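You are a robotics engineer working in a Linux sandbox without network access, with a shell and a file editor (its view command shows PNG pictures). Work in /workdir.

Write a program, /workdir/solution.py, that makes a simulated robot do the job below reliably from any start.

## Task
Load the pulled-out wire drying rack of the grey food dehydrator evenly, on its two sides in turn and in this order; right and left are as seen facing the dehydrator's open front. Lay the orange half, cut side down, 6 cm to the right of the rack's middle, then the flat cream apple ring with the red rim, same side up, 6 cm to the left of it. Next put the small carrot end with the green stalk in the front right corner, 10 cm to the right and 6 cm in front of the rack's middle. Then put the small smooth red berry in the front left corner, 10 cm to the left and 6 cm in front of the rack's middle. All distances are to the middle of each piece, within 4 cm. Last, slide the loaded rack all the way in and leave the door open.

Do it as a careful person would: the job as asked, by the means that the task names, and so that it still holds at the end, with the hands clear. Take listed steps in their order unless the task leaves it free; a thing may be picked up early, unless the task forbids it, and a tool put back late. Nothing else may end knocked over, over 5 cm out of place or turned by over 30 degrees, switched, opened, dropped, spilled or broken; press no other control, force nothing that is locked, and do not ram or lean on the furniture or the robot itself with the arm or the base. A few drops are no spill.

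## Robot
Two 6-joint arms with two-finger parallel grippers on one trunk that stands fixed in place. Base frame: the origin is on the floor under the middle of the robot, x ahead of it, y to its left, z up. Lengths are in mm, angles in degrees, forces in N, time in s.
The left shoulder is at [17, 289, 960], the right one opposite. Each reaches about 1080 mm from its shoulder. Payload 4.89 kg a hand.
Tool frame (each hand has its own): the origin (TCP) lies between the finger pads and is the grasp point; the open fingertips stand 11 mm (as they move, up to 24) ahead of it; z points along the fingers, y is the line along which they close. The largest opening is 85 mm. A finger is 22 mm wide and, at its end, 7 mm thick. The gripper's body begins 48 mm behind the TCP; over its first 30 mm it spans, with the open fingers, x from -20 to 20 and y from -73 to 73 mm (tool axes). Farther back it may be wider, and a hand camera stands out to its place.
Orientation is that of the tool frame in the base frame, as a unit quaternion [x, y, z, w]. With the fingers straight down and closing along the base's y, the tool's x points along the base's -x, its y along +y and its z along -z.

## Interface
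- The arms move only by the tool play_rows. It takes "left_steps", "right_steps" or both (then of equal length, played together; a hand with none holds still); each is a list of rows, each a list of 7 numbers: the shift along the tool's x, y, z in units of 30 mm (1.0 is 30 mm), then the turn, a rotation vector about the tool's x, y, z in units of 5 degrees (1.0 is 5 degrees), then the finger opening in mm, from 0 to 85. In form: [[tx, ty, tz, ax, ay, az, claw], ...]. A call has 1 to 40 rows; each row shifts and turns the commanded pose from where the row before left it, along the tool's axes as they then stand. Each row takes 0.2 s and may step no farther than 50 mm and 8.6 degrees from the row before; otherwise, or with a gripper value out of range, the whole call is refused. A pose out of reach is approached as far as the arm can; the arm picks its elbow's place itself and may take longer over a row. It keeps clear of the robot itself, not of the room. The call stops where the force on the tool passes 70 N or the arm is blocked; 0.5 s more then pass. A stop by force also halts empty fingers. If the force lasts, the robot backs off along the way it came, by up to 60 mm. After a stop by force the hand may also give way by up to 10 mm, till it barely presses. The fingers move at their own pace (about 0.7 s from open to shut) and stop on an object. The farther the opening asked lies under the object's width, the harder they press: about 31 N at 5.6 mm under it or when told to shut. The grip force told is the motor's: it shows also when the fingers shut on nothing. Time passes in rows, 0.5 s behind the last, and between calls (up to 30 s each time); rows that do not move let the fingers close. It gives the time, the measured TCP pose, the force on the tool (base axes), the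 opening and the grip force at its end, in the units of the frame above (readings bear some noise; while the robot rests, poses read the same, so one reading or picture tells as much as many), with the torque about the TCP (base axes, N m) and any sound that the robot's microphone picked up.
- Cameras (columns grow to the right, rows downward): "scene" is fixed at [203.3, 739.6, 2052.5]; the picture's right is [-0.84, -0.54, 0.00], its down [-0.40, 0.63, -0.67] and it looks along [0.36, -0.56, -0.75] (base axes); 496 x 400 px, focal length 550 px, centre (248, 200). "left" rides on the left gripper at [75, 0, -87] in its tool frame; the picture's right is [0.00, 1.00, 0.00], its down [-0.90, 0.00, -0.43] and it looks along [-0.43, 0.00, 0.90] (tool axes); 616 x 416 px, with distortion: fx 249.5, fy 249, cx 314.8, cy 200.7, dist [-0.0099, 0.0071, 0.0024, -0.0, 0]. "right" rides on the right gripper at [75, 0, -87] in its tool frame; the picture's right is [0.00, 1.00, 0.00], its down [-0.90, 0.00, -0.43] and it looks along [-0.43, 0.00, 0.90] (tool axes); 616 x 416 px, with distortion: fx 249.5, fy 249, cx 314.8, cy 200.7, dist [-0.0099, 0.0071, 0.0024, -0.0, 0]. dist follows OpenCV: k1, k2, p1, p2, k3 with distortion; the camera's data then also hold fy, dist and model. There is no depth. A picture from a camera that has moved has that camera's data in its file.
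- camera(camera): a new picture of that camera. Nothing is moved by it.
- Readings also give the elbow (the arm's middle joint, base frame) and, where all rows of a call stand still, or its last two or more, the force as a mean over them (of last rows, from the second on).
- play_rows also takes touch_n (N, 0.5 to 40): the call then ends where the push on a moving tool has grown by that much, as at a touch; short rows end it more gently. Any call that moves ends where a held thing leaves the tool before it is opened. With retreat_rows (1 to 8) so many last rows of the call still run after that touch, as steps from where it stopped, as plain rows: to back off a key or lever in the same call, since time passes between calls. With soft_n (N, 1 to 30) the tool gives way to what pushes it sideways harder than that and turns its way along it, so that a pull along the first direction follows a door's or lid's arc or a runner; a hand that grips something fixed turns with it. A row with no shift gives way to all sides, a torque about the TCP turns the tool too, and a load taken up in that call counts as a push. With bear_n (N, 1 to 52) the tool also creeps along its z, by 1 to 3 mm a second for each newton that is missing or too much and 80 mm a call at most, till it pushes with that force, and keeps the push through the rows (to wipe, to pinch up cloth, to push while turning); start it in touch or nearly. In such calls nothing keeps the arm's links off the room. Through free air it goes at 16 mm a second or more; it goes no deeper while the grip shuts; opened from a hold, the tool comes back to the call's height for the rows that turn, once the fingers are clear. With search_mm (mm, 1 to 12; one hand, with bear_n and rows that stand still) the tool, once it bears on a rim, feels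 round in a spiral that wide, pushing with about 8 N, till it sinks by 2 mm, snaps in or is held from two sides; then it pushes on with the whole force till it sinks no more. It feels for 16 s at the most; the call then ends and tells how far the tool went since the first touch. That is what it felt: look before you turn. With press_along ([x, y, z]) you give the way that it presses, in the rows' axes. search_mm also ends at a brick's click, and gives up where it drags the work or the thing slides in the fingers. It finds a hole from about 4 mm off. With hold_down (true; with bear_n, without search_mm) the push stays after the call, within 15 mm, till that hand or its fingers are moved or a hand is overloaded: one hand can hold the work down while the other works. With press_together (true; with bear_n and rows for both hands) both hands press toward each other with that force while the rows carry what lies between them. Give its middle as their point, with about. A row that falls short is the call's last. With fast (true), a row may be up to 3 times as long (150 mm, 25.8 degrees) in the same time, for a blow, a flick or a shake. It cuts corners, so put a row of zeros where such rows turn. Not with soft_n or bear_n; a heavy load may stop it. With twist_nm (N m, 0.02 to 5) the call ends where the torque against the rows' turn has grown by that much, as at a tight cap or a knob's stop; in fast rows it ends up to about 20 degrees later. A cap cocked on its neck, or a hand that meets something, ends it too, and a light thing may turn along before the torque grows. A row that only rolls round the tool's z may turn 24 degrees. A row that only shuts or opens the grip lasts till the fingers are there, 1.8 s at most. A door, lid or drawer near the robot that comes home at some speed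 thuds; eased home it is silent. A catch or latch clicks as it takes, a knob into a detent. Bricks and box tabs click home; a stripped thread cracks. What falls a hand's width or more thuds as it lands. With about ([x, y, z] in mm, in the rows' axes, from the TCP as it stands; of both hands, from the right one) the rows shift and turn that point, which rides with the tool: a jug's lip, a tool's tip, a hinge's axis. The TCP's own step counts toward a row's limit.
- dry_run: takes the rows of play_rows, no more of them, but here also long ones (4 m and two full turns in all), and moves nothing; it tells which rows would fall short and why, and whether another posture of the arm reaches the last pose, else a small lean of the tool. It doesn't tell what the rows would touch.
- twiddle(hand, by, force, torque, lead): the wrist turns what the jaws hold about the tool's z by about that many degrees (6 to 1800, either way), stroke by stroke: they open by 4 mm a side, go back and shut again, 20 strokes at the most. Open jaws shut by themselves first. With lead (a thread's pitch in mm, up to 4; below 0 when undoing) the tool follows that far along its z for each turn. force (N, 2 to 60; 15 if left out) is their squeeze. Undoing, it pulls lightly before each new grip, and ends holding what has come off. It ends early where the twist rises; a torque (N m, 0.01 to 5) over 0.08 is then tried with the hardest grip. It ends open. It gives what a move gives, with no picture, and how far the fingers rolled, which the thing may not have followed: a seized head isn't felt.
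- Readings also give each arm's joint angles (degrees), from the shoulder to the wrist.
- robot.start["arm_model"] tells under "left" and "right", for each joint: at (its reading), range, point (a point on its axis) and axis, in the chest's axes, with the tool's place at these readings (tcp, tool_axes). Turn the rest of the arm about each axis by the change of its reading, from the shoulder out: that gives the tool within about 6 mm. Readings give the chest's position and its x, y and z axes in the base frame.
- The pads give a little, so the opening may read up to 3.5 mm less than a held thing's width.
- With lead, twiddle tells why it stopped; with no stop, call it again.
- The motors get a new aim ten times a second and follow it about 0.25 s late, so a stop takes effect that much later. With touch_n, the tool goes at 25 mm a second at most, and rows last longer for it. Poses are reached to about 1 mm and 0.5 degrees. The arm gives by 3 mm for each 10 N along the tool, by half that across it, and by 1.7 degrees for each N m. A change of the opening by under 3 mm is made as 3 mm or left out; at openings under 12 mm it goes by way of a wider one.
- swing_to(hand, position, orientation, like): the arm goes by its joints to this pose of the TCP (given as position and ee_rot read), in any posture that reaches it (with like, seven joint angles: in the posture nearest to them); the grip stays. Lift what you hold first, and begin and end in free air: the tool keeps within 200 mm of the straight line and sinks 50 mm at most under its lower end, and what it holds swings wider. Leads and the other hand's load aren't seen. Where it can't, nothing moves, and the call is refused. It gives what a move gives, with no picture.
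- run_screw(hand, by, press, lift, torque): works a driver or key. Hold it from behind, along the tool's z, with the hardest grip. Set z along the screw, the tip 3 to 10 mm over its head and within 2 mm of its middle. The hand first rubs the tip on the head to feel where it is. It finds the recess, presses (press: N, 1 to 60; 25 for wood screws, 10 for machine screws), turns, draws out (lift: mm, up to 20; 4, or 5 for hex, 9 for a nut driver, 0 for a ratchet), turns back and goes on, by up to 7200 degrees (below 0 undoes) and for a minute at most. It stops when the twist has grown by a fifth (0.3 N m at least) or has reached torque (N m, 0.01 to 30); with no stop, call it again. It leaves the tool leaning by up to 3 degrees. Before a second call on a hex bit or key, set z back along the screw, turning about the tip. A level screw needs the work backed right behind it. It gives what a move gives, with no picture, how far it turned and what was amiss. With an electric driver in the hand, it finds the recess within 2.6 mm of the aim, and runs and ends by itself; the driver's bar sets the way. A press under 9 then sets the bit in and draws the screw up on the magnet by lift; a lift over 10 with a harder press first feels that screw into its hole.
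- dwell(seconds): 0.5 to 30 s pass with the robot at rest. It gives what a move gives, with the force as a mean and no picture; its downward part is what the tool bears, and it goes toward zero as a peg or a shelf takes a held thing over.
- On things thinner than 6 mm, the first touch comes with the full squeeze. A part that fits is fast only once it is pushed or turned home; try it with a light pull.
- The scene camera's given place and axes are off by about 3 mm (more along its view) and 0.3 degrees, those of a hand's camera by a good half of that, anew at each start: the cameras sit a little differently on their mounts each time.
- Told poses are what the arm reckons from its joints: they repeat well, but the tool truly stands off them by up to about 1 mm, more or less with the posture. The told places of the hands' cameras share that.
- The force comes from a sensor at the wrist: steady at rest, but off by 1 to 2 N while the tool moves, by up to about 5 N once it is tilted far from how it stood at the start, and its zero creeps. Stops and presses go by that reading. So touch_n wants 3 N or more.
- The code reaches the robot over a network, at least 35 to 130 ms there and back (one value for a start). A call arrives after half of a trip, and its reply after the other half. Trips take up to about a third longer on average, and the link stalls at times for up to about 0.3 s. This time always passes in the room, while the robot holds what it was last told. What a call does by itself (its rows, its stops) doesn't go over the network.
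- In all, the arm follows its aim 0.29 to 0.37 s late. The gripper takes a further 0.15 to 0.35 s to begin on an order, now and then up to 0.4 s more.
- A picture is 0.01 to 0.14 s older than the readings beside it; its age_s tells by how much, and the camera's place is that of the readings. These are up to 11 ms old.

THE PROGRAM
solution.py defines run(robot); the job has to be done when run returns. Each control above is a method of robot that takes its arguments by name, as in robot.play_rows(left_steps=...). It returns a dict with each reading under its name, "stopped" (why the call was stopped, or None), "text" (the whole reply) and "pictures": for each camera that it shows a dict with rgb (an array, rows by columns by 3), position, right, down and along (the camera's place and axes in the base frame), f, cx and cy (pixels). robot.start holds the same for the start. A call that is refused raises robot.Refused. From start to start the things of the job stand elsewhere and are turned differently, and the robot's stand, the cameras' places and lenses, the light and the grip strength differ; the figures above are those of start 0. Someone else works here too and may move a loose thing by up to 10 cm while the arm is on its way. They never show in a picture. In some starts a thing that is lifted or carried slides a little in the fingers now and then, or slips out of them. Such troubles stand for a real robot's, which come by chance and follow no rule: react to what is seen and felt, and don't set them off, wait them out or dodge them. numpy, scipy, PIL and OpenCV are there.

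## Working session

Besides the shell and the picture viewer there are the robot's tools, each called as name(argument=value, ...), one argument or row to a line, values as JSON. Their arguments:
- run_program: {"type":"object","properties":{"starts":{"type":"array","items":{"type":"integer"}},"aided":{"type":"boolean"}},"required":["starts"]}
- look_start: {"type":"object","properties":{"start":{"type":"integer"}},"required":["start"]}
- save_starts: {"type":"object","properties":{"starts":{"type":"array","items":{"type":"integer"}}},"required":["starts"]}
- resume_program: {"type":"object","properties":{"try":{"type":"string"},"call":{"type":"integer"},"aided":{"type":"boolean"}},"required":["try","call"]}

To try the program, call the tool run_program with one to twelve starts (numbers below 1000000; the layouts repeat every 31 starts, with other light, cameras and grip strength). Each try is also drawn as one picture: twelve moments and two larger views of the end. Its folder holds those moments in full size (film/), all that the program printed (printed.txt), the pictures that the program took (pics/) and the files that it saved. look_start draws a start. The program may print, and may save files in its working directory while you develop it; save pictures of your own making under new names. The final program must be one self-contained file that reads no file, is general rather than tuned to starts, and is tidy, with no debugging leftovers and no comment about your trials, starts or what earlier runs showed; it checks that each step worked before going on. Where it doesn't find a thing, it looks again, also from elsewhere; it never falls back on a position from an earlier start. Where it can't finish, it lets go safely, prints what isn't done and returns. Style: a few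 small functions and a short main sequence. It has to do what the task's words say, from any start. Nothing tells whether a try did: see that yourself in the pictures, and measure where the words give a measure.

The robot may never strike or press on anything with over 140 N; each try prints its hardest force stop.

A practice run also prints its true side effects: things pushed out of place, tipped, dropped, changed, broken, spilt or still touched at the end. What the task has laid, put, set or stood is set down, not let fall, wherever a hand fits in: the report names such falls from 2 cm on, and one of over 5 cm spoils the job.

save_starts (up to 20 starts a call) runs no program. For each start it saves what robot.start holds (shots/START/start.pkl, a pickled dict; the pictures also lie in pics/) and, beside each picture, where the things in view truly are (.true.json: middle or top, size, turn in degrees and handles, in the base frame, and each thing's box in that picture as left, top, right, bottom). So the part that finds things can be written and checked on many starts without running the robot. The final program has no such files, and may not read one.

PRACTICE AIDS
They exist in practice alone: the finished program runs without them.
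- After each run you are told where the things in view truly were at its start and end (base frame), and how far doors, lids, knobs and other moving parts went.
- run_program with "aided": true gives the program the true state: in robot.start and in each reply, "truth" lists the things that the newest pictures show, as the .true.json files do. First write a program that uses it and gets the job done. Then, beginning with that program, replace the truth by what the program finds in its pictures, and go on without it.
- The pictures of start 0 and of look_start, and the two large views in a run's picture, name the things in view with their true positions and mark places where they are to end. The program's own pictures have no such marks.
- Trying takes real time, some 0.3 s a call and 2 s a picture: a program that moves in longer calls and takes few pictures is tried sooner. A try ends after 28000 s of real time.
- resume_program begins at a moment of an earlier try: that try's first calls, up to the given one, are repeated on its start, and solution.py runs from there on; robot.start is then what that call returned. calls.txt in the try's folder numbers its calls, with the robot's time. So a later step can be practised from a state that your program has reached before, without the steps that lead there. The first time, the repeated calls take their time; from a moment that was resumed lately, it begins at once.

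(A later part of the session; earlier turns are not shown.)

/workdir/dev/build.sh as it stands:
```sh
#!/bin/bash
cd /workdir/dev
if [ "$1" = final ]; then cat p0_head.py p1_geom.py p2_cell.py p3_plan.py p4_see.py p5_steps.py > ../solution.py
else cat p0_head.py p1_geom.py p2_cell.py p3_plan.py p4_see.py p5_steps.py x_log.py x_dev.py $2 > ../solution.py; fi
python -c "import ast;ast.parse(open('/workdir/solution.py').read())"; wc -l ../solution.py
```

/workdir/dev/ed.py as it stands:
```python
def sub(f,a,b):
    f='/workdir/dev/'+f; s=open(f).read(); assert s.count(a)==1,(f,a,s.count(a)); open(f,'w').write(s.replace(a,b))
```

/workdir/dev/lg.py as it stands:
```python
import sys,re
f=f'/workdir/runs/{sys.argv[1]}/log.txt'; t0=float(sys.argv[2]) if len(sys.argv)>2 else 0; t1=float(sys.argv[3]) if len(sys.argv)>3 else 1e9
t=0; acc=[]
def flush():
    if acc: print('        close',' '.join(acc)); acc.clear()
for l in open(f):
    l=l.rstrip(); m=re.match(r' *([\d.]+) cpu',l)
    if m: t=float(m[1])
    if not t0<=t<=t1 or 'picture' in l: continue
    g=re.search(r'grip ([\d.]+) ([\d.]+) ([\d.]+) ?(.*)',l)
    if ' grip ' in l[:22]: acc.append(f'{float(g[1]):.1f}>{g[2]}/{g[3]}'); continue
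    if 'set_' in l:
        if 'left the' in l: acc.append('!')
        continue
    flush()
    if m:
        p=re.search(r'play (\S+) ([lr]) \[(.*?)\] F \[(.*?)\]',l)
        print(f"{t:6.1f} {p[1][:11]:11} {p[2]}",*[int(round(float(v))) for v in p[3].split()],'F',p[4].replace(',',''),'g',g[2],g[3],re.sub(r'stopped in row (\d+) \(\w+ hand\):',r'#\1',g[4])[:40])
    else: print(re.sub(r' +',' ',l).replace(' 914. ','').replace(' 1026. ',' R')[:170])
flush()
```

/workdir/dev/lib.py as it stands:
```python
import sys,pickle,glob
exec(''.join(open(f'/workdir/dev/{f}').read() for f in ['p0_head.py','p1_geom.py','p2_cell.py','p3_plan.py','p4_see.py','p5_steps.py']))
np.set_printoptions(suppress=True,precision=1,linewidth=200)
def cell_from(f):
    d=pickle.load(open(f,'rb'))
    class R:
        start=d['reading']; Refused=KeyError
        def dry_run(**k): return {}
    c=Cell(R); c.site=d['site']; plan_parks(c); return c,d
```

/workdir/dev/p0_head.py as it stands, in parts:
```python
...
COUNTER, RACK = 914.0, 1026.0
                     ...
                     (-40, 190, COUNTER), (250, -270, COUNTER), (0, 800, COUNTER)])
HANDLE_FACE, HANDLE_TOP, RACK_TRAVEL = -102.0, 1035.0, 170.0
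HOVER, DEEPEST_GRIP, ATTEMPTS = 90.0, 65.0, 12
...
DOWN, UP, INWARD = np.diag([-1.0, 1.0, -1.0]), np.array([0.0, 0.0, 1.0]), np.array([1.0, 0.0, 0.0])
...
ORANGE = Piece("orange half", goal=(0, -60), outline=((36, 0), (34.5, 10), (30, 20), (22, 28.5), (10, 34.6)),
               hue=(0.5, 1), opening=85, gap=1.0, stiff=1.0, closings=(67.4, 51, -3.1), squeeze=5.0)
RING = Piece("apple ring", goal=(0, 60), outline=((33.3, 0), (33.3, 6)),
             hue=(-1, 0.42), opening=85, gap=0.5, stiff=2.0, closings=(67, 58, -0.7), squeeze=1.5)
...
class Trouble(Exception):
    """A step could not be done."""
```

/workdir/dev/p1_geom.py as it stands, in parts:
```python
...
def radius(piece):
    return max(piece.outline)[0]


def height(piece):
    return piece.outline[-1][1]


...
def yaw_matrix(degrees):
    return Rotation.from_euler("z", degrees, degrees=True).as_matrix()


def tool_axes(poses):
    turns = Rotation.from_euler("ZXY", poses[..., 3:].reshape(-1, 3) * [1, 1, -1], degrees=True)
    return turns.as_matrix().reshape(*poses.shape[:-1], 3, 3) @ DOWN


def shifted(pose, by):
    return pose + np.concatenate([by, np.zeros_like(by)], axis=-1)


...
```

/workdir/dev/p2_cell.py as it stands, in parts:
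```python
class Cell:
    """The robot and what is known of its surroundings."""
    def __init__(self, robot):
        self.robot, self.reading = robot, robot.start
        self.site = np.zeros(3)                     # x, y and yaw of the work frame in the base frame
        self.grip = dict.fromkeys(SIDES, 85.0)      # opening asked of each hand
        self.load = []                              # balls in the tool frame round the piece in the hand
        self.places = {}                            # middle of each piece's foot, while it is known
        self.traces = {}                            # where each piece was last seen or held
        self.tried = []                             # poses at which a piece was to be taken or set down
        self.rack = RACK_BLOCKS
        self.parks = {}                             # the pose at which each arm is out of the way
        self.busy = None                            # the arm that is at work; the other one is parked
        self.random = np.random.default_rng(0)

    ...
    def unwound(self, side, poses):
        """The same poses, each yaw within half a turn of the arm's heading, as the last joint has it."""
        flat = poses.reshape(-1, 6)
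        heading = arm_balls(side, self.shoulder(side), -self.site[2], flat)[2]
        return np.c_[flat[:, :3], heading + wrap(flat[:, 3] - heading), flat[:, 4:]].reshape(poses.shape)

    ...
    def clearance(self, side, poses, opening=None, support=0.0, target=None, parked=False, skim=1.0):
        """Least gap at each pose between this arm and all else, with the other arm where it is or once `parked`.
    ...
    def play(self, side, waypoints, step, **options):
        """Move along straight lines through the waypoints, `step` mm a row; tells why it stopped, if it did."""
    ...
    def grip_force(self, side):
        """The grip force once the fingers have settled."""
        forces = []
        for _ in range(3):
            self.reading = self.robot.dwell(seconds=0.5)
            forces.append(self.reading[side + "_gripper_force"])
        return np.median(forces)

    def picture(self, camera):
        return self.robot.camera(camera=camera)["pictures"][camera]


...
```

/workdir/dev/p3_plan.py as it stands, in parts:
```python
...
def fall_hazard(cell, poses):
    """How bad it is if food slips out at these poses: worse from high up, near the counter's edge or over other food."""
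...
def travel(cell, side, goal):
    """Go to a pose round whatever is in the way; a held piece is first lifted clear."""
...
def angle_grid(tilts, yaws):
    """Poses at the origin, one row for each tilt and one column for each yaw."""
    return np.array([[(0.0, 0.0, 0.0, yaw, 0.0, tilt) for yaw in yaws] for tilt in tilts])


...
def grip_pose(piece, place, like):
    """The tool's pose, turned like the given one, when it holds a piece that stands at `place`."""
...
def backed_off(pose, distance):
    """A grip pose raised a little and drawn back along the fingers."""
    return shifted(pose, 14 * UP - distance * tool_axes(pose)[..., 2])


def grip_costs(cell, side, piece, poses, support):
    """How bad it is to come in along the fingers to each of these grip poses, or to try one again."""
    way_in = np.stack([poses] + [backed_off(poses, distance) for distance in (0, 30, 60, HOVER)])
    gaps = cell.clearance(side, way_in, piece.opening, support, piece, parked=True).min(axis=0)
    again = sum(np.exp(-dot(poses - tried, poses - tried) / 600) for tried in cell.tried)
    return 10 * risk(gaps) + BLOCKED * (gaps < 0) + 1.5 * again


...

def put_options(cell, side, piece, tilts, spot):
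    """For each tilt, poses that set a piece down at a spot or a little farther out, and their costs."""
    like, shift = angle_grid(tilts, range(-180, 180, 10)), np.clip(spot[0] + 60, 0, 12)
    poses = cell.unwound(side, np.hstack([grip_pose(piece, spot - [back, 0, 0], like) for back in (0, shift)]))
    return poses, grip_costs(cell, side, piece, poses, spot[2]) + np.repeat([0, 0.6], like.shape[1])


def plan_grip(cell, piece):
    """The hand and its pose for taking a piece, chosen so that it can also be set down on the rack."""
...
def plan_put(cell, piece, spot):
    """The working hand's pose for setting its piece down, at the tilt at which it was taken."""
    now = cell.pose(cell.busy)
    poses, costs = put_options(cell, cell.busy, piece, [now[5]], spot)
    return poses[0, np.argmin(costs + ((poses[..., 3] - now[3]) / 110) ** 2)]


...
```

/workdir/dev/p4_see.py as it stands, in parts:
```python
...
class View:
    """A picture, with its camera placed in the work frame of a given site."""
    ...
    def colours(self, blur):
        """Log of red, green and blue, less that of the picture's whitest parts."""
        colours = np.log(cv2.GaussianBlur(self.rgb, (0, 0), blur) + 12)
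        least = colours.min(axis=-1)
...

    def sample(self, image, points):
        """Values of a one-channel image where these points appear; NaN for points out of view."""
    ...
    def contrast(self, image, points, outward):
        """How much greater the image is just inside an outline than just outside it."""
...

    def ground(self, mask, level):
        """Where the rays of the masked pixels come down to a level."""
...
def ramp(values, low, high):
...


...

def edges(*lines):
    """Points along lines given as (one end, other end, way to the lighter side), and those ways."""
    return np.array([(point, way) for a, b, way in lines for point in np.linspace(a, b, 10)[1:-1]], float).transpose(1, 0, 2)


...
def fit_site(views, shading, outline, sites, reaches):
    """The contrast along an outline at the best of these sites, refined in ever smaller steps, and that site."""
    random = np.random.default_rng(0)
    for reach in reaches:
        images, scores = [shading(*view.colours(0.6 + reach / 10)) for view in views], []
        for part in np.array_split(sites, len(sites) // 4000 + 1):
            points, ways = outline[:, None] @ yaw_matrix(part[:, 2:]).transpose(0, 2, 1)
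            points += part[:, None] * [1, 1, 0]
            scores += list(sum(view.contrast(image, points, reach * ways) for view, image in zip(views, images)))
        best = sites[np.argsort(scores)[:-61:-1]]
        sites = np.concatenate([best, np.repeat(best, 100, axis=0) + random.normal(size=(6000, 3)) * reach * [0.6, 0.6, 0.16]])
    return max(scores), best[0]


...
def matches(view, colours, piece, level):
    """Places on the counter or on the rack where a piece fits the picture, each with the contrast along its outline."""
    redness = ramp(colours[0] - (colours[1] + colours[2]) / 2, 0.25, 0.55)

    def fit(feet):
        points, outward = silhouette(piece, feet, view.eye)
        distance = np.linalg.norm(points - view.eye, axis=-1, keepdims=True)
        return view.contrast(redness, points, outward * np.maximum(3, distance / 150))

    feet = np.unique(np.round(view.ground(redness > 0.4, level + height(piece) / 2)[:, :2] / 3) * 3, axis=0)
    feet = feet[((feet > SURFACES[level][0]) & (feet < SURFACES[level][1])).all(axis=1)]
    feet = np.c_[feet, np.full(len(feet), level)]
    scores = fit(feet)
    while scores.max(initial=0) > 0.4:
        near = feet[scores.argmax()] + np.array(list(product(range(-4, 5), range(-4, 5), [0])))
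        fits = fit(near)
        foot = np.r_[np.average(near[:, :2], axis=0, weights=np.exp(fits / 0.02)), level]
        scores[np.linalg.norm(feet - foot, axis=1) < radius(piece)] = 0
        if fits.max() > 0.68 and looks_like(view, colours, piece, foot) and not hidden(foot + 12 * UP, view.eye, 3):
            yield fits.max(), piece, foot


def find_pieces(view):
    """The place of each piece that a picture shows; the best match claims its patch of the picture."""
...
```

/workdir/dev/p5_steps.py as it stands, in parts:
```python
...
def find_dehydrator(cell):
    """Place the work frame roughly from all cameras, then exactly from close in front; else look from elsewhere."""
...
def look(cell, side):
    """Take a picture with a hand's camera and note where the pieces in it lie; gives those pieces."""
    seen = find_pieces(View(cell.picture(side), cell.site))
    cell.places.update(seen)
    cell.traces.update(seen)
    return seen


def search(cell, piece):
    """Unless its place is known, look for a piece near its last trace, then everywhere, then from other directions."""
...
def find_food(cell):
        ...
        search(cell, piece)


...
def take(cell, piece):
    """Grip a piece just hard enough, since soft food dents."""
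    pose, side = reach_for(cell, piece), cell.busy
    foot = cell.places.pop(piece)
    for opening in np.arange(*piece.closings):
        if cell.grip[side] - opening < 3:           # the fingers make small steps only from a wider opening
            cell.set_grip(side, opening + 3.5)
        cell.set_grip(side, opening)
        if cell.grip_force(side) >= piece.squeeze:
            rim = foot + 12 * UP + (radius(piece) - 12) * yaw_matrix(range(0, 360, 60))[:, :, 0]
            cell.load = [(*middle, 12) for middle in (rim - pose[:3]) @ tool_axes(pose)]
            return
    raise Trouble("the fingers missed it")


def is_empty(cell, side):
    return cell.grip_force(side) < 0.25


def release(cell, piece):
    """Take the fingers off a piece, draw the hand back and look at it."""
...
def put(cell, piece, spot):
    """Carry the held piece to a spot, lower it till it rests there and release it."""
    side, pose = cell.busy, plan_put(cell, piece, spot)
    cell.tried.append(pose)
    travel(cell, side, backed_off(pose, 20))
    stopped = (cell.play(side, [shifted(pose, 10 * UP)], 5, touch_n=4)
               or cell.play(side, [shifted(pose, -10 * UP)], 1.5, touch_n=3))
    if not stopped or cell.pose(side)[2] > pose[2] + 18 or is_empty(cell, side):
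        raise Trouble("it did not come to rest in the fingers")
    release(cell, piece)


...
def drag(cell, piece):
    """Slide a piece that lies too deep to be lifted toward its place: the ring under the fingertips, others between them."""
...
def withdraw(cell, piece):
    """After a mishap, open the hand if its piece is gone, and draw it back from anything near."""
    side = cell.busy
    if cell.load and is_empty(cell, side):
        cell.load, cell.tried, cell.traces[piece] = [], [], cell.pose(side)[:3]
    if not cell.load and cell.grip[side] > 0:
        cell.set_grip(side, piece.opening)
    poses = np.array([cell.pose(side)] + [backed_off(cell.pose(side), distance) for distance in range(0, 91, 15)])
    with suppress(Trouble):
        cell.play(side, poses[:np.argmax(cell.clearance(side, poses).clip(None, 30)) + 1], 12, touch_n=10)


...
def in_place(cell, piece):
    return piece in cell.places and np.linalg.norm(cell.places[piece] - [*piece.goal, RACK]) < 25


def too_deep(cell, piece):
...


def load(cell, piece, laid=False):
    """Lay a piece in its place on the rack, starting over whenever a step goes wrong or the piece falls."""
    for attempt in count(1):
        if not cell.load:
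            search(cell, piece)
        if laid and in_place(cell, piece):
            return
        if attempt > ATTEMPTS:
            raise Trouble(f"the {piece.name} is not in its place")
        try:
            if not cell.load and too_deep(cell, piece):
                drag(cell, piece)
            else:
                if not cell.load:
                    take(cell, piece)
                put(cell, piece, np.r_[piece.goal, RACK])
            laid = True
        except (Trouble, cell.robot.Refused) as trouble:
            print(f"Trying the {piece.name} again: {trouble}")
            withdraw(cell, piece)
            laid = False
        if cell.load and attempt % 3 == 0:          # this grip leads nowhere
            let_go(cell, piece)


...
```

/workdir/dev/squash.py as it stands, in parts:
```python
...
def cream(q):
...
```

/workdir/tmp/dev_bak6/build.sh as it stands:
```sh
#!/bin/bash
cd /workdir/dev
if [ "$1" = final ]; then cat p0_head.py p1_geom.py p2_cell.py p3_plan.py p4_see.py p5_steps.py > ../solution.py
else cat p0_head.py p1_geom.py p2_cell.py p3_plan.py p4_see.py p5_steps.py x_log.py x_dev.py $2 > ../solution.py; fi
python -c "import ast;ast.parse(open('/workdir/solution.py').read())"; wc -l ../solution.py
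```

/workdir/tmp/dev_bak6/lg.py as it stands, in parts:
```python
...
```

```bash
cd /workdir/dev && python - <<'E'
from ed import sub
sub('p4_see.py','''def edges(*lines):''','''def redness(red, green, blue):
    return ramp(red - (green + blue) / 2, 0.25, 0.55)


def edges(*lines):''')
sub('p4_see.py','''    redness = ramp(colours[0] - (colours[1] + colours[2]) / 2, 0.25, 0.55)
''','''    image = redness(*colours)
''')
sub('p4_see.py','view.contrast(redness, points','view.contrast(image, points')
sub('p4_see.py','view.ground(redness > 0.4','view.ground(image > 0.4')
open('p4_see.py','a').write('''def shows_underside(view, foot):
    """Whether the ring lies upside down: its underside is red where its top is cream."""
    return np.nanmean(view.sample(redness(*view.colours(0.5)), foot + height(RING) * UP + circle(18, 24))) > 0.8


''')
sub('p1_geom.py','''def tool_axes(poses):''','''def circle(size, points):
    return size * yaw_matrix(np.arange(points)[:, None] * 360 / points)[:, :, 0]


def tool_axes(poses):''')
sub('p5_steps.py','(radius(piece) - 12) * yaw_matrix(range(0, 360, 60))[:, :, 0]','circle(radius(piece) - 12, 6)')
E
tail -22 p4_see.py; cat > t_side.py <<'E'
from lib import *
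import re
rows=[]
for d in sorted(glob.glob('../runs/05[0-6]_start*'))+sorted(glob.glob('../runs/04[36]_start*')):
    try: L=open(d+'/log.txt').read().split('\n')
    except Exception: continue
    for i,l in enumerate(L):
        m=re.match(r' +picture (\d+)',l)
        if m and i+1<len(L) and (s:=re.search(r'apple ring\[(.*?)\]',L[i+1])):
            p=pickle.load(open(f'{d}/p{int(m[1]):03d}.pkl','rb')); foot=np.array(s[1].split(),float); v=View(p['pic'],p['site'])
            t={t['name']:t for t in p['truth'] or []}.get('apple ring',{}).get('tilt')
            rows.append((round(float(np.nanmean(v.sample(redness(*v.colours(0.5)),foot+6*UP+circle(18,24)))),2),t,round(np.linalg.norm(v.eye-foot)),d[8:],m[1]))
rows.sort(key=lambda r:-r[0]); print(len(rows)); [print(r) for r in rows[:24]]
E
python t_side.py
```

```text
        if fits.max() > 0.68 and looks_like(view, colours, piece, foot) and not hidden(foot + 12 * UP, view.eye, 3):
            yield fits.max(), piece, foot


def find_pieces(view):
    """The place of each piece that a picture shows; the best match claims its patch of the picture."""
    colours, found = view.colours(0.5), {}
    options = [match for piece in PIECES for level in SURFACES for match in matches(view, colours, piece, level)]
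    for _, piece, foot in sorted(options, key=lambda match: -match[0]):
        sight = unit(foot + UP * height(piece) / 2 - view.eye)
        claimed = any(np.linalg.norm(np.cross(place + UP * height(rival) / 2 - view.eye, sight)) <= 0.9 * radius(rival)
                      for rival, place in found.items())
        if piece not in found and not claimed:
            found[piece] = foot
    return found


def shows_underside(view, foot):
    """Whether the ring lies upside down: its underside is red where its top is cream."""
    return np.nanmean(view.sample(redness(*view.colours(0.5)), foot + height(RING) * UP + circle(18, 24))) > 0.8


273
(1.0, 180, 466, '056_start29', '15')
(1.0, 180, 218, '056_start29', '16')
(1.0, 180, 169, '056_start29', '17')
(1.0, 180, 221, '056_start29', '18')
(1.0, 180, 325, '056_start29', '21')
(1.0, 180, 252, '056_start29', '24')
(1.0, 180, 345, '056_start29', '25')
(0.0, 0, 550, '050_start14', '5')
(0.0, 0, 220, '050_start14', '12')
(0.0, 0, 168, '050_start14', '13')
(0.0, 0, 219, '050_start14', '14')
(0.0, 0, 256, '050_start14', '20')
(0.0, 0, 343, '050_start14', '21')
(0.0, 0, 524, '050_start15', '5')
(0.0, 0, 430, '050_start15', '6')
(0.0, 0, 219, '050_start15', '11')
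(0.0, 0, 166, '050_start15', '12')
(0.0, 0, 219, '050_start15', '13')
(0.0, 0, 228, '050_start15', '19')
(0.0, 0, 351, '050_start15', '20')
(0.0, 0, 507, '050_start16', '6')
(0.0, 0, 219, '050_start16', '11')
(0.0, 0, 168, '050_start16', '12')
(0.0, 0, 218, '050_start16', '13')
```

```bash
cd /workdir/dev && python - <<'E'
from ed import sub
sub('p4_see.py','circle(18, 24))) > 0.8','circle(18, 24))) > 0.5')
sub('p0_head.py','''HANDLE_FACE, HANDLE_TOP''','''OPEN_SPOTS = np.array(list(product((-50, 10), (-270, 400, 480, 560), [COUNTER])))
HANDLE_FACE, HANDLE_TOP''')
sub('p2_cell.py','''        self.tried = [] ''','''        self.overturned = None                      # the piece that was last seen upside down, if any
        self.tried = [] ''')
sub('p3_plan.py','''def put_options(cell, side, piece, tilts, spot):
    """For each tilt, poses that set a piece down at a spot or a little farther out, and their costs."""
''','''def turn_options(cell, side, piece, tilts):
    """For each tilt of the grip, poses that stand a flat piece on its edge, tipped past upright, and their costs."""
    held = grip_pose(piece, -height(piece) / 2 * UP, angle_grid(tilts, range(-180, 180, 20)))
    turned = held + np.where(held[..., 5:] < 0, 110, -110) * [0, 0, 0, 0, 0, 1]
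    turned[..., :3] = np.einsum("...ij,...kj,...k->...i", tool_axes(turned), tool_axes(held), held[..., :3])
    poses = cell.unwound(side, np.hstack([shifted(turned, spot + radius(piece) * UP) for spot in OPEN_SPOTS]))
    far = np.linalg.norm(poses[..., :3] - cell.traces[piece], axis=-1)
    return poses, grip_costs(cell, side, piece, poses, COUNTER) + 10 * fall_hazard(cell, poses) + far / 100


def put_options(cell, side, piece, tilts, spot):
    """For each tilt, poses that set a piece down at a spot or a little farther out, and their costs."""
    if piece == cell.overturned:
        return turn_options(cell, side, piece, tilts)
''')
sub('p5_steps.py','''    seen = find_pieces(View(cell.picture(side), cell.site))
    cell.places.update(seen)
    cell.traces.update(seen)
''','''    view = View(cell.picture(side), cell.site)
    seen = find_pieces(view)
    cell.places.update(seen)
    cell.traces.update(seen)
    if RING in seen:
        cell.overturned = RING if shows_underside(view, seen[RING]) else None
''')
sub('p5_steps.py','''def is_empty(cell, side):
    return cell.grip_force(side) < 0.25
''','''def is_lost(cell, piece):
    return cell.grip_force(cell.busy) < piece.squeeze / 6
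''')
sub('p5_steps.py','if cell.load and is_empty(cell, side):','if cell.load and is_lost(cell, piece):')
sub('p5_steps.py','''    if not stopped or cell.pose(side)[2] > pose[2] + 18 or is_empty(cell, side):
        raise Trouble("it did not come to rest in the fingers")
    release(cell, piece)
''','''    if not stopped or cell.pose(side)[2] > pose[2] + 18:
        raise Trouble("it did not come to rest in the fingers")
    lost = is_lost(cell, piece)
    release(cell, piece)
    if lost:
        raise Trouble("it slipped out on the way")


def turn_over(cell, piece):
    """Stand the held piece on its edge on the counter, tipped past upright, so that it settles on its other face."""
    pose = plan_put(cell, piece, None)
    cell.tried.append(pose)
    travel(cell, cell.busy, backed_off(pose, 20))
    cell.play(cell.busy, [shifted(pose, 10 * UP), pose], 3, touch_n=3)
    release(cell, piece)
''')
sub('p5_steps.py','''    return piece in cell.places and np.linalg.norm(cell.places[piece] - [*piece.goal, RACK]) < 25
''','''    near = piece in cell.places and np.linalg.norm(cell.places[piece] - [*piece.goal, RACK]) < 25
    return near and piece != cell.overturned
''')
sub('p5_steps.py','''def load(cell, piece, laid=False):''','''def advance(cell, piece):
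    """Do what a piece needs next: free it from under the top rack, turn it over or lay it in its place."""
    if not cell.load:
        if too_deep(cell, piece):
            return drag(cell, piece)
        take(cell, piece)
    return turn_over(cell, piece) if piece == cell.overturned else put(cell, piece, np.r_[piece.goal, RACK])


def load(cell, piece, laid=False):''')
sub('p5_steps.py','''            if not cell.load and too_deep(cell, piece):
                drag(cell, piece)
            else:
                if not cell.load:
                    take(cell, piece)
                put(cell, piece, np.r_[piece.goal, RACK])
''','''            advance(cell, piece)
''')
E
cat > t_turn.py <<'E'
from lib import *
import time
for f in sys.argv[1:]:
    c,d=cell_from(f); c.busy='left'
    for place in [(-17,353,914),(-31,273,914),(1,307,914),(-77,368,914),(-108,85,914),(-3,60,1026),(30,30,1026),(60,480,914),(-100,420,914),(170,380,914)]:
        c.places={RING:np.array(place,float),ORANGE:np.array([0,-60,1026.])}; c.traces=dict(c.places); c.overturned=RING; c.load=[]; t=time.time()
        try:
            side,pose=plan_grip(c,RING); del c.places[RING]
            poses,costs=turn_options(c,side,RING,[pose[5]]); k=np.argmin(costs+((poses[...,3]-pose[3])/110)**2)
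            print(place,side,pose,'%.0f'%c.clearance(side,pose[None],85,place[2],parked=True)[0],'->',poses[0,k],'%.1f %.0f'%(costs[0,k],c.clearance(side,poses[0,k][None],85,914,parked=True)[0]),'%.1fs'%(time.time()-t))
        except Trouble as e: print(place,e)
E
python t_turn.py ../runs/056_start29/p015.pkl ../runs/056_start68/p010.pkl ../runs/056_start12/p010.pkl; grep -n "" ../runs/056_start29/calls.txt | sed -n 124,136p | cut -c1-160
```

```text
(-17, 353, 914) left [-15.  355.  934.9  45.    0.  -35. ] 36 -> [-67.8 400.  943.9   0.    0.   75. ] 4.5 13 2.2s
(-31, 273, 914) left [-27.9 275.6 934.7  40.    0.  -40. ] 34 -> [-68.1 480.  945.    0.    0.   70. ] 4.9 17 1.6s
(1, 307, 914) left [  2.8 309.2 934.9  50.    0.  -35. ] 36 -> [-67.8 400.  943.9   0.    0.   75. ] 4.9 13 1.7s
(-77, 368, 914) left [-72.9 368.  934.7  -0.    0.  -40. ] 34 -> [-68.1 480.  945.    0.    0.   70. ] 3.9 17 1.5s
(-108, 85, 914) left [-113.8   82.9  934.    20.     0.    50. ] 28 -> [-46.9 417.8 947.3  80.    0.  -60. ] 5.3 24 1.7s
(-3, 60, 1026) right [  -9.1   61.1 1046.   -10.     0.    50. ] 25 -> [ -53.1 -287.8  947.3 -100.     0.   -60. ] 5.5 24 1.7s
(30, 30, 1026) right [  24.7   33.1 1046.   150.     0.   -50. ] 4 -> [ -68.1 -270.   947.3   -0.     0.    60. ] 5.1 25 1.4s
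(60, 480, 914) left [ 60.5 477.2 934.9 -80.    0.  -35. ] 27 -> [-67.8 480.  943.9   0.    0.   75. ] 5.1 13 1.7s
(-100, 420, 914) left [-95.9 420.  934.7   0.    0.  -40. ] 34 -> [-68.1 480.  945.    0.    0.   70. ] 3.5 17 1.6s
(170, 380, 914) left [166.2 381.4 934.7 160.    0.  -40. ] 34 -> [-68.1 480.  945.    0.    0.   70. ] 5.3 17 1.5s
(-17, 353, 914) left [-14.1 355.9 934.7  45.    0.  -40. ] 34 -> [-68.1 480.  945.    0.    0.   70. ] 4.1 17 1.5s
(-31, 273, 914) left [-27.9 275.6 934.7  40.    0.  -40. ] 34 -> [-68.1 480.  945.    0.    0.   70. ] 4.9 17 1.5s
(1, 307, 914) left [  3.6 310.1 934.7  50.    0.  -40. ] 34 -> [-68.1 480.  945.    0.    0.   70. ] 4.6 17 1.5s
(-77, 368, 914) left [-73.1 369.  934.7  15.    0.  -40. ] 34 -> [-68.1 480.  945.    0.    0.   70. ] 3.9 17 1.5s
(-108, 85, 914) left [-113.6   82.4  934.    25.     0.    50. ] 28 -> [-46.9 417.8 947.3  80.    0.  -60. ] 5.3 24 1.8s
(-3, 60, 1026) right [  -9.1   61.1 1046.   -10.     0.    50. ] 25 -> [ -53.1 -287.8  947.3 -100.     0.   -60. ] 5.5 24 1.7s
(30, 30, 1026) right [  26.    33.3 1046.4  140.     0.   -45. ] 9 -> [ -68.2 -270.   946.2   -0.     0.    65. ] 5.5 21 1.5s
(60, 480, 914) left [ 60.4 476.  934.7 -85.    0.  -40. ] 31 -> [-68.1 480.  945.    0.    0.   70. ] 4.1 17 1.5s
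(-100, 420, 914) left [-96.  420.7 934.7  10.    0.  -40. ] 34 -> [-68.1 480.  945.    0.    0.   70. ] 3.5 17 1.7s
(170, 380, 914) left [166.2 381.4 934.7 160.    0.  -40. ] 34 -> [-68.1 480.  945.    0.    0.   70. ] 5.3 17 1.6s
(-17, 353, 914) left [-16.3 357.  934.7  80.    0.  -40. ] 34 -> [-68.1 480.  945.    0.    0.   70. ] 4.1 17 1.5s
(-31, 273, 914) left [-29.6 276.8 934.7  70.    0.  -40. ] 34 -> [-68.1 480.  945.    0.    0.   70. ] 4.9 17 1.4s
(1, 307, 914) left [  1.7 311.  934.7  80.    0.  -40. ] 34 -> [-68.1 480.  945.    0.    0.   70. ] 4.6 17 1.6s
(-77, 368, 914) left [-75.6 370.5 934.9  60.    0.  -35. ] 36 -> [-67.8 400.  943.9  -0.    0.   75. ] 4.2 13 1.8s
(-108, 85, 914) left [-113.6   82.4  934.    25.     0.    50. ] 28 -> [-53.1 417.8 947.3 100.    0.  -60. ] 5.3 24 1.6s
(-3, 60, 1026) right [  -9.1   61.1 1046.   -10.     0.    50. ] 25 -> [ -53.1 -287.8  947.3 -100.     0.   -60. ] 5.5 24 1.7s
(30, 30, 1026) left [  26.4   26.4 1046.4 -135.     0.   -45. ] 2 -> [ -68.2 -270.   946.2    0.     0.    65. ] 5.5 21 1.6s
(60, 480, 914) left [ 60.2 477.1 934.9 -85.    0.  -35. ] 30 -> [-67.8 480.  943.9  -0.    0.   75. ] 5.1 13 1.8s
(-100, 420, 914) left [-98.3 423.7 934.7  65.    0.  -40. ] 34 -> [-68.1 480.  945.    0.    0.   70. ] 3.5 17 1.6s
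(170, 380, 914) left [166.2 381.4 934.7 160.    0.  -40. ] 34 -> [-68.1 480.  945.    0.    0.   70. ] 5.3 17 1.8s
124:124 228.7 s play_rows
125:125 230.3 s play_rows
126:126 231.4 s dwell
127:127 232.6 s dwell
128:128 233.7 s dwell
129:129 235.3 s play_rows
130:130 236.9 s play_rows
131:131 238.0 s dwell
132:132 239.2 s dwell
133:133 240.3 s dwell
134:134 241.9 s play_rows
135:135 243.9 s play_rows
136:136 245.0 s dwell
```

```bash
cd /workdir/dev && grep -E "^1(0[4-9]|1[0-9]) " ../runs/056_start29/calls.txt | cut -c1-100; cat > x_turn.py <<'E'

_run2=_run
def _run(robot):
    cell=Cell(robot); find_dehydrator(cell); find_food(cell); print('Over',cell.overturned is RING); load(cell,RING); print('Over',cell.overturned is RING)
E
./build.sh dev x_turn.py
```

```text
104 198.2 s dwell
105 200.2 s play_rows
106 201.2 s play_rows
107 201.3 s dry_run
108 203.9 s play_rows
109 204.0 s camera
110 206.8 s play_rows
111 207.0 s dry_run
112 210.2 s play_rows
113 210.3 s camera
114 213.5 s play_rows
115 213.7 s camera
116 216.1 s play_rows
117 217.9 s play_rows
118 220.5 s play_rows
119 221.7 s play_rows
975 ../solution.py
```

resume_program(
  try="056_start29",
  call=108,
  aided=true,
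)

```text
start 29: the program ran to its end; ended at 394 s after 115 calls; force stops 0; side effects: none; picture: runs/057_start29/film.png
truly, at the start (base frame, mm): orange half middle [903.0, -100.0, 932.0], turned -90.0 degrees; dehydrator middle rack top [700.0, 160.0, 1026.0], turned -90.0 degrees; apple ring middle [706.0, 547.0, 917.0], turned -104.0 degrees; carrot end middle [727.0, -178.0, 924.0], turned 54.0 degrees; frozen strawberry middle [671.0, 771.0, 927.0], turned -97.0 degrees; dehydrator middle tray middle [718.0, 160.0, 1024.0], slid to 170.0 (shut 0.0, open 170.0); dehydrator door middle [602.0, 383.0, 1041.0], turned to 115.0 degrees (shut 0.0, open 115.0); dehydrator dial middle [742.0, 50.0, 1196.0], turned to 0.0 degrees (shut 0.0, open 180.0)
truly, at the end (base frame, mm): orange half middle [704.0, 96.0, 1044.0], turned -80.0 degrees; dehydrator middle rack top [700.0, 160.0, 1026.0], turned -90.0 degrees; apple ring middle [687.0, 217.0, 1029.0], turned 12.0 degrees; carrot end middle [727.0, -178.0, 924.0], turned 54.0 degrees; dehydrator middle tray middle [718.0, 160.0, 1024.0], slid to 170.0 (shut 0.0, open 170.0); dehydrator dial middle [742.0, 50.0, 1196.0], turned to 0.0 degrees (shut 0.0, open 180.0); dehydrator door middle [602.0, 383.0, 1041.0], turned to 115.0 degrees (shut 0.0, open 115.0); dehydrator top tray middle [888.0, 160.0, 1094.0], slid to 0.0 (shut 0.0, open 170.0); food dehydrator middle [906.0, 160.0, 1071.0], turned -90.0 degrees; dehydrator bottom tray middle [888.0, 160.0, 954.0], slid to 0.0 (shut 0.0, open 170.0); dehydrator fan middle [1039.0, 160.0, 1042.0], turned to 0.0 degrees (shut 0.0, open 360.0); pot cabinet drawer middle [764.0, 80.0, 785.0], slid to 0.0 (shut 0.0, open 384.0)
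truly, parts that move: dehydrator middle tray slides from 0 (shut) to 170 (open) mm: 170 at the start, 170 to 170 on the way, 170 at the end; dehydrator door turns from 0 (shut) to 115 (open) degrees: 115 at the start, 115 to 115 on the way, 115 at the end; dehydrator dial turns from 0 (shut) to 180 (open) degrees: 0 at the start, 0 to 0 on the way, 0 at the end; dehydrator top tray slides from 0 (shut) to 170 (open) mm: 0 at the start, 0 to 0 on the way, 0 at the end; dehydrator bottom tray slides from 0 (shut) to 170 (open) mm: 0 at the start, 0 to 0 on the way, 0 at the end; pot cabinet drawer slides from 0 (shut) to 384 (open) mm: 0 at the start, 0 to 0 on the way, 0 at the end; dehydrator fan turns from 0 (shut) to 360 (open) degrees: -0 at the start, -0 to -0 on the way, 0 at the end; egg cooker button slides from 0 (shut) to 3 (open) mm: -0 at the start, -0 to -0 on the way, -0 at the end
Site 0.35 [699.  160.2  -0.5]
Site 0.58 [701.8 156.1   0. ]
Over True
Over False
```

```bash
cd /workdir/dev && python lg.py 057_start29 200 400 | cut -c1-170
```

```text
 210.4 use_arm/tra r -252 -704 1280 -17 0 0 F -1.0 -0.6 -0.6 g 85.1 0.0 
 214.1 aim_came/tr l -149 0 1367 0 0 10 F -1.0 0.4 -0.4 g 85.1 0.0 
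Site 0.58 [701.8 156.1 0. ]
 217.4 aim_came/tr l -190 190 1258 0 0 10 F -0.9 -0.8 0.1 g 85.1 0.1 
 seen berry[-32.3 610.4] orange half[ 2.3 -65.7 R]
 220.6 aim_came/tr l -120 429 1257 0 0 10 F -0.6 -0.1 0.0 g 85.1 0.1 
 seen berry[-31.5 611.] apple ring[-16. 352.6]
 224.0 use_arm/tra l -376 553 1280 48 0 0 F -0.8 -0.6 -0.1 g 85.1 0.0 
 228.0 aim_came/tr r -100 -271 1256 0 0 10 F -1.7 -0.7 -0.7 g 85.1 0.0 
 seen orange half[ 0.6 -58.5 R] carrot end[ 24.9 -332.6]
Over True
 234.1 use_arm/tra r -252 -704 1280 -17 0 0 F -1.8 0.0 -0.7 g 85.1 0.0 
 239.8 reach_fo/tr l 19 393 1023 50 0 -35 F -1.6 -1.6 0.3 g 85.1 0.1 
 seen apple ring[-15.3 355.2]
 243.2 reach_fo/mo l -1 373 977 50 0 -35 F -1.0 -1.3 0.5 g 85.1 0.0 
 seen apple ring[-15.2 355.3]
 245.8 reach_fo/mo l -13 357 949 50 0 -35 F -0.9 -1.5 0.4 g 85.1 0.0 
 247.6 reach_fo/mo l -14 358 934 50 0 -35 F -1.2 -1.8 -0.1 g 85.1 0.1 
 249.7 take/reach_ l -14 358 930 50 0 -35 F -1.2 -2.3 0.5 g 85.1 0.1 #7 TOUCH
 250.8 reach_fo/mo l -14 357 936 50 0 -35 F -1.3 -1.8 0.0 g 85.1 0.0 
        close 67.0>67.1/0.0 66.3>66.4/0.0 65.6>66.4/0.0 64.9>65.5/0.7 ! 64.2>65.2/1.8
 293.6 turn_ove/tr l -87 400 963 0 0 75 F -0.7 1.5 -0.8 g 64.8 2.1 
 296.8 advance/tur l -67 400 944 0 0 75 F -1.1 1.7 1.9 g 64.8 2.1 
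 301.5 release/mov l -154 400 980 0 0 75 F -0.6 1.7 -0.2 g 85.1 0.0 
 seen
 313.2 aim_came/tr l -121 431 1257 0 0 10 F -0.5 0.1 -0.6 g 85.1 0.1 
 seen apple ring[-80.9 389.9] berry[-31.9 611.2]
 319.5 reach_fo/tr l -91 407 1035 -60 0 15 F -1.1 -0.5 -0.1 g 85.1 0.0 
 seen apple ring[-82.3 389.9]
 322.9 reach_fo/mo l -85 396 982 -60 0 15 F -1.2 -0.2 0.5 g 85.1 0.0 
 seen apple ring[-81.7 389.5]
 325.5 reach_fo/mo l -81 387 948 -60 0 15 F -0.5 -0.1 0.3 g 85.1 0.0 
 327.3 reach_fo/mo l -80 387 934 -60 0 15 F -1.0 -0.5 0.3 g 85.1 0.0 
 329.9 take/reach_ l -80 387 928 -60 0 15 F -0.9 -1.0 0.6 g 85.1 0.4 #10 TOUCH
 331.1 reach_fo/mo l -81 387 934 -60 0 15 F -0.6 -1.1 -0.1 g 85.1 0.1 
        close 67.0>67.1/0.1 66.3>66.4/0.0 65.6>65.5/0.2 64.9>65.5/0.1 64.2>64.8/1.3 ! 63.5>64.4/2.4
 379.4 put/travel  l -15 60 1079 -20 0 15 F -0.9 -0.4 -0.2 g 64.4 2.6 
 381.2 advance/put l -10 60 1056 -20 0 15 F -0.5 -0.2 0.1 g 64.4 2.2 
 383.7 advance/put l -10 59 1047 -20 0 14 F -0.5 -0.3 0.7 g 64.4 1.6 #9 TOUCH
        close 63.5>64.4/2.1
 392.1 release/mov l -31 67 1148 -20 0 15 F -0.5 -0.3 -0.5 g 85.1 0.0 
 seen apple ring[ -14.1 57.7 R] orange half[ 1.1 -65. R]
Over False
```

View /workdir/runs/057_start29/film.png

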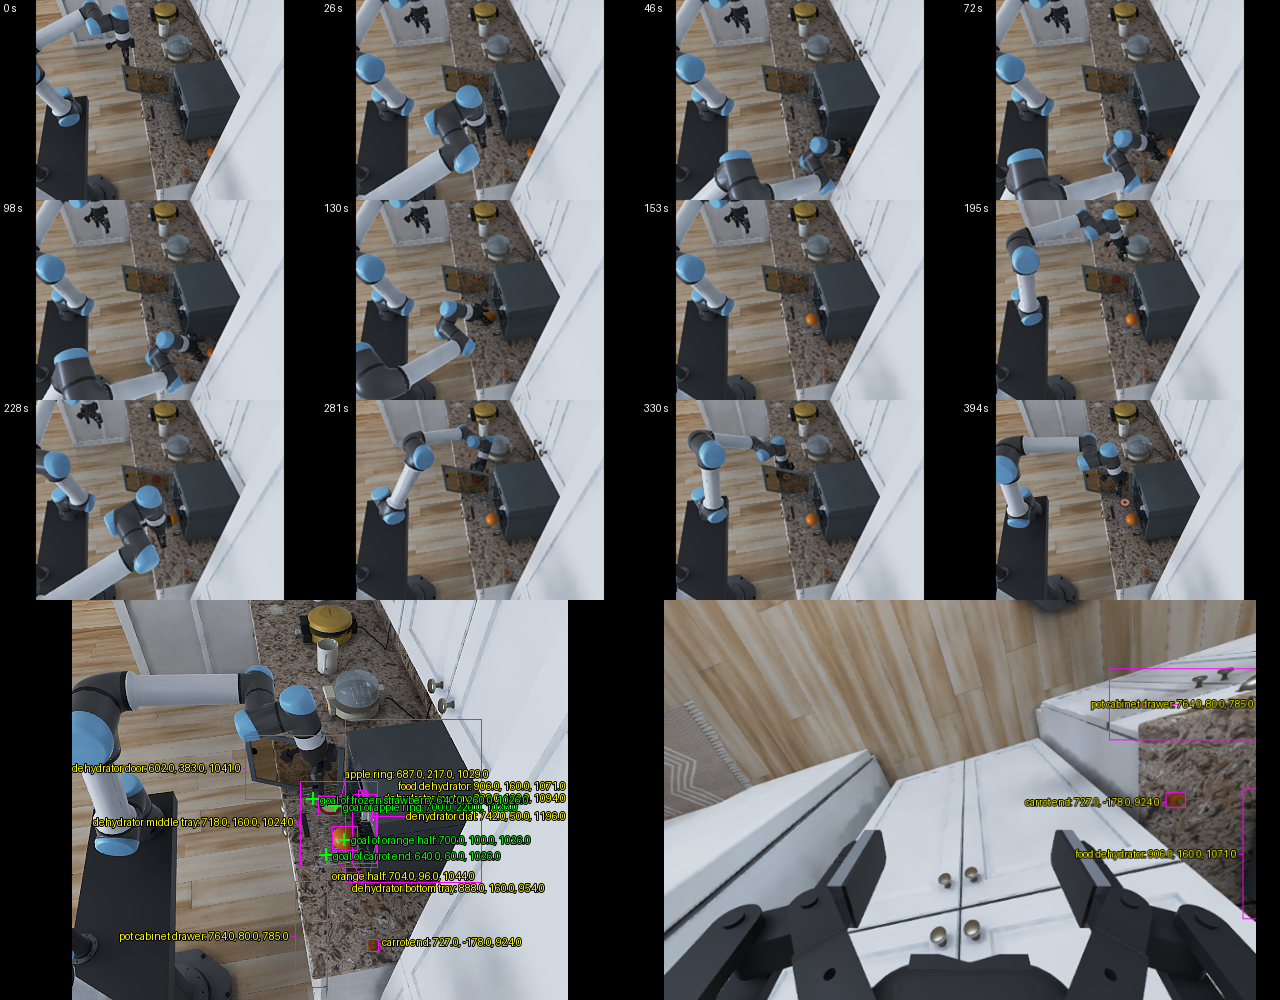

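```bash
cd /workdir/dev && cat > x_turn.py <<'E'

_su=shows_underside; _inv=[True]
def shows_underside(view,foot): return _su(view,foot)!=_inv[0]
_to=turn_over
def turn_over(cell,piece):
    _to(cell,piece); _inv[0]=False; cell.places.pop(RING,None); print('Turned')
def _run(robot):
    cell=Cell(robot); find_dehydrator(cell); find_food(cell); load(cell,RING); print('Over',cell.overturned is RING)
E
./build.sh dev x_turn.py
```

```text
979 ../solution.py
```

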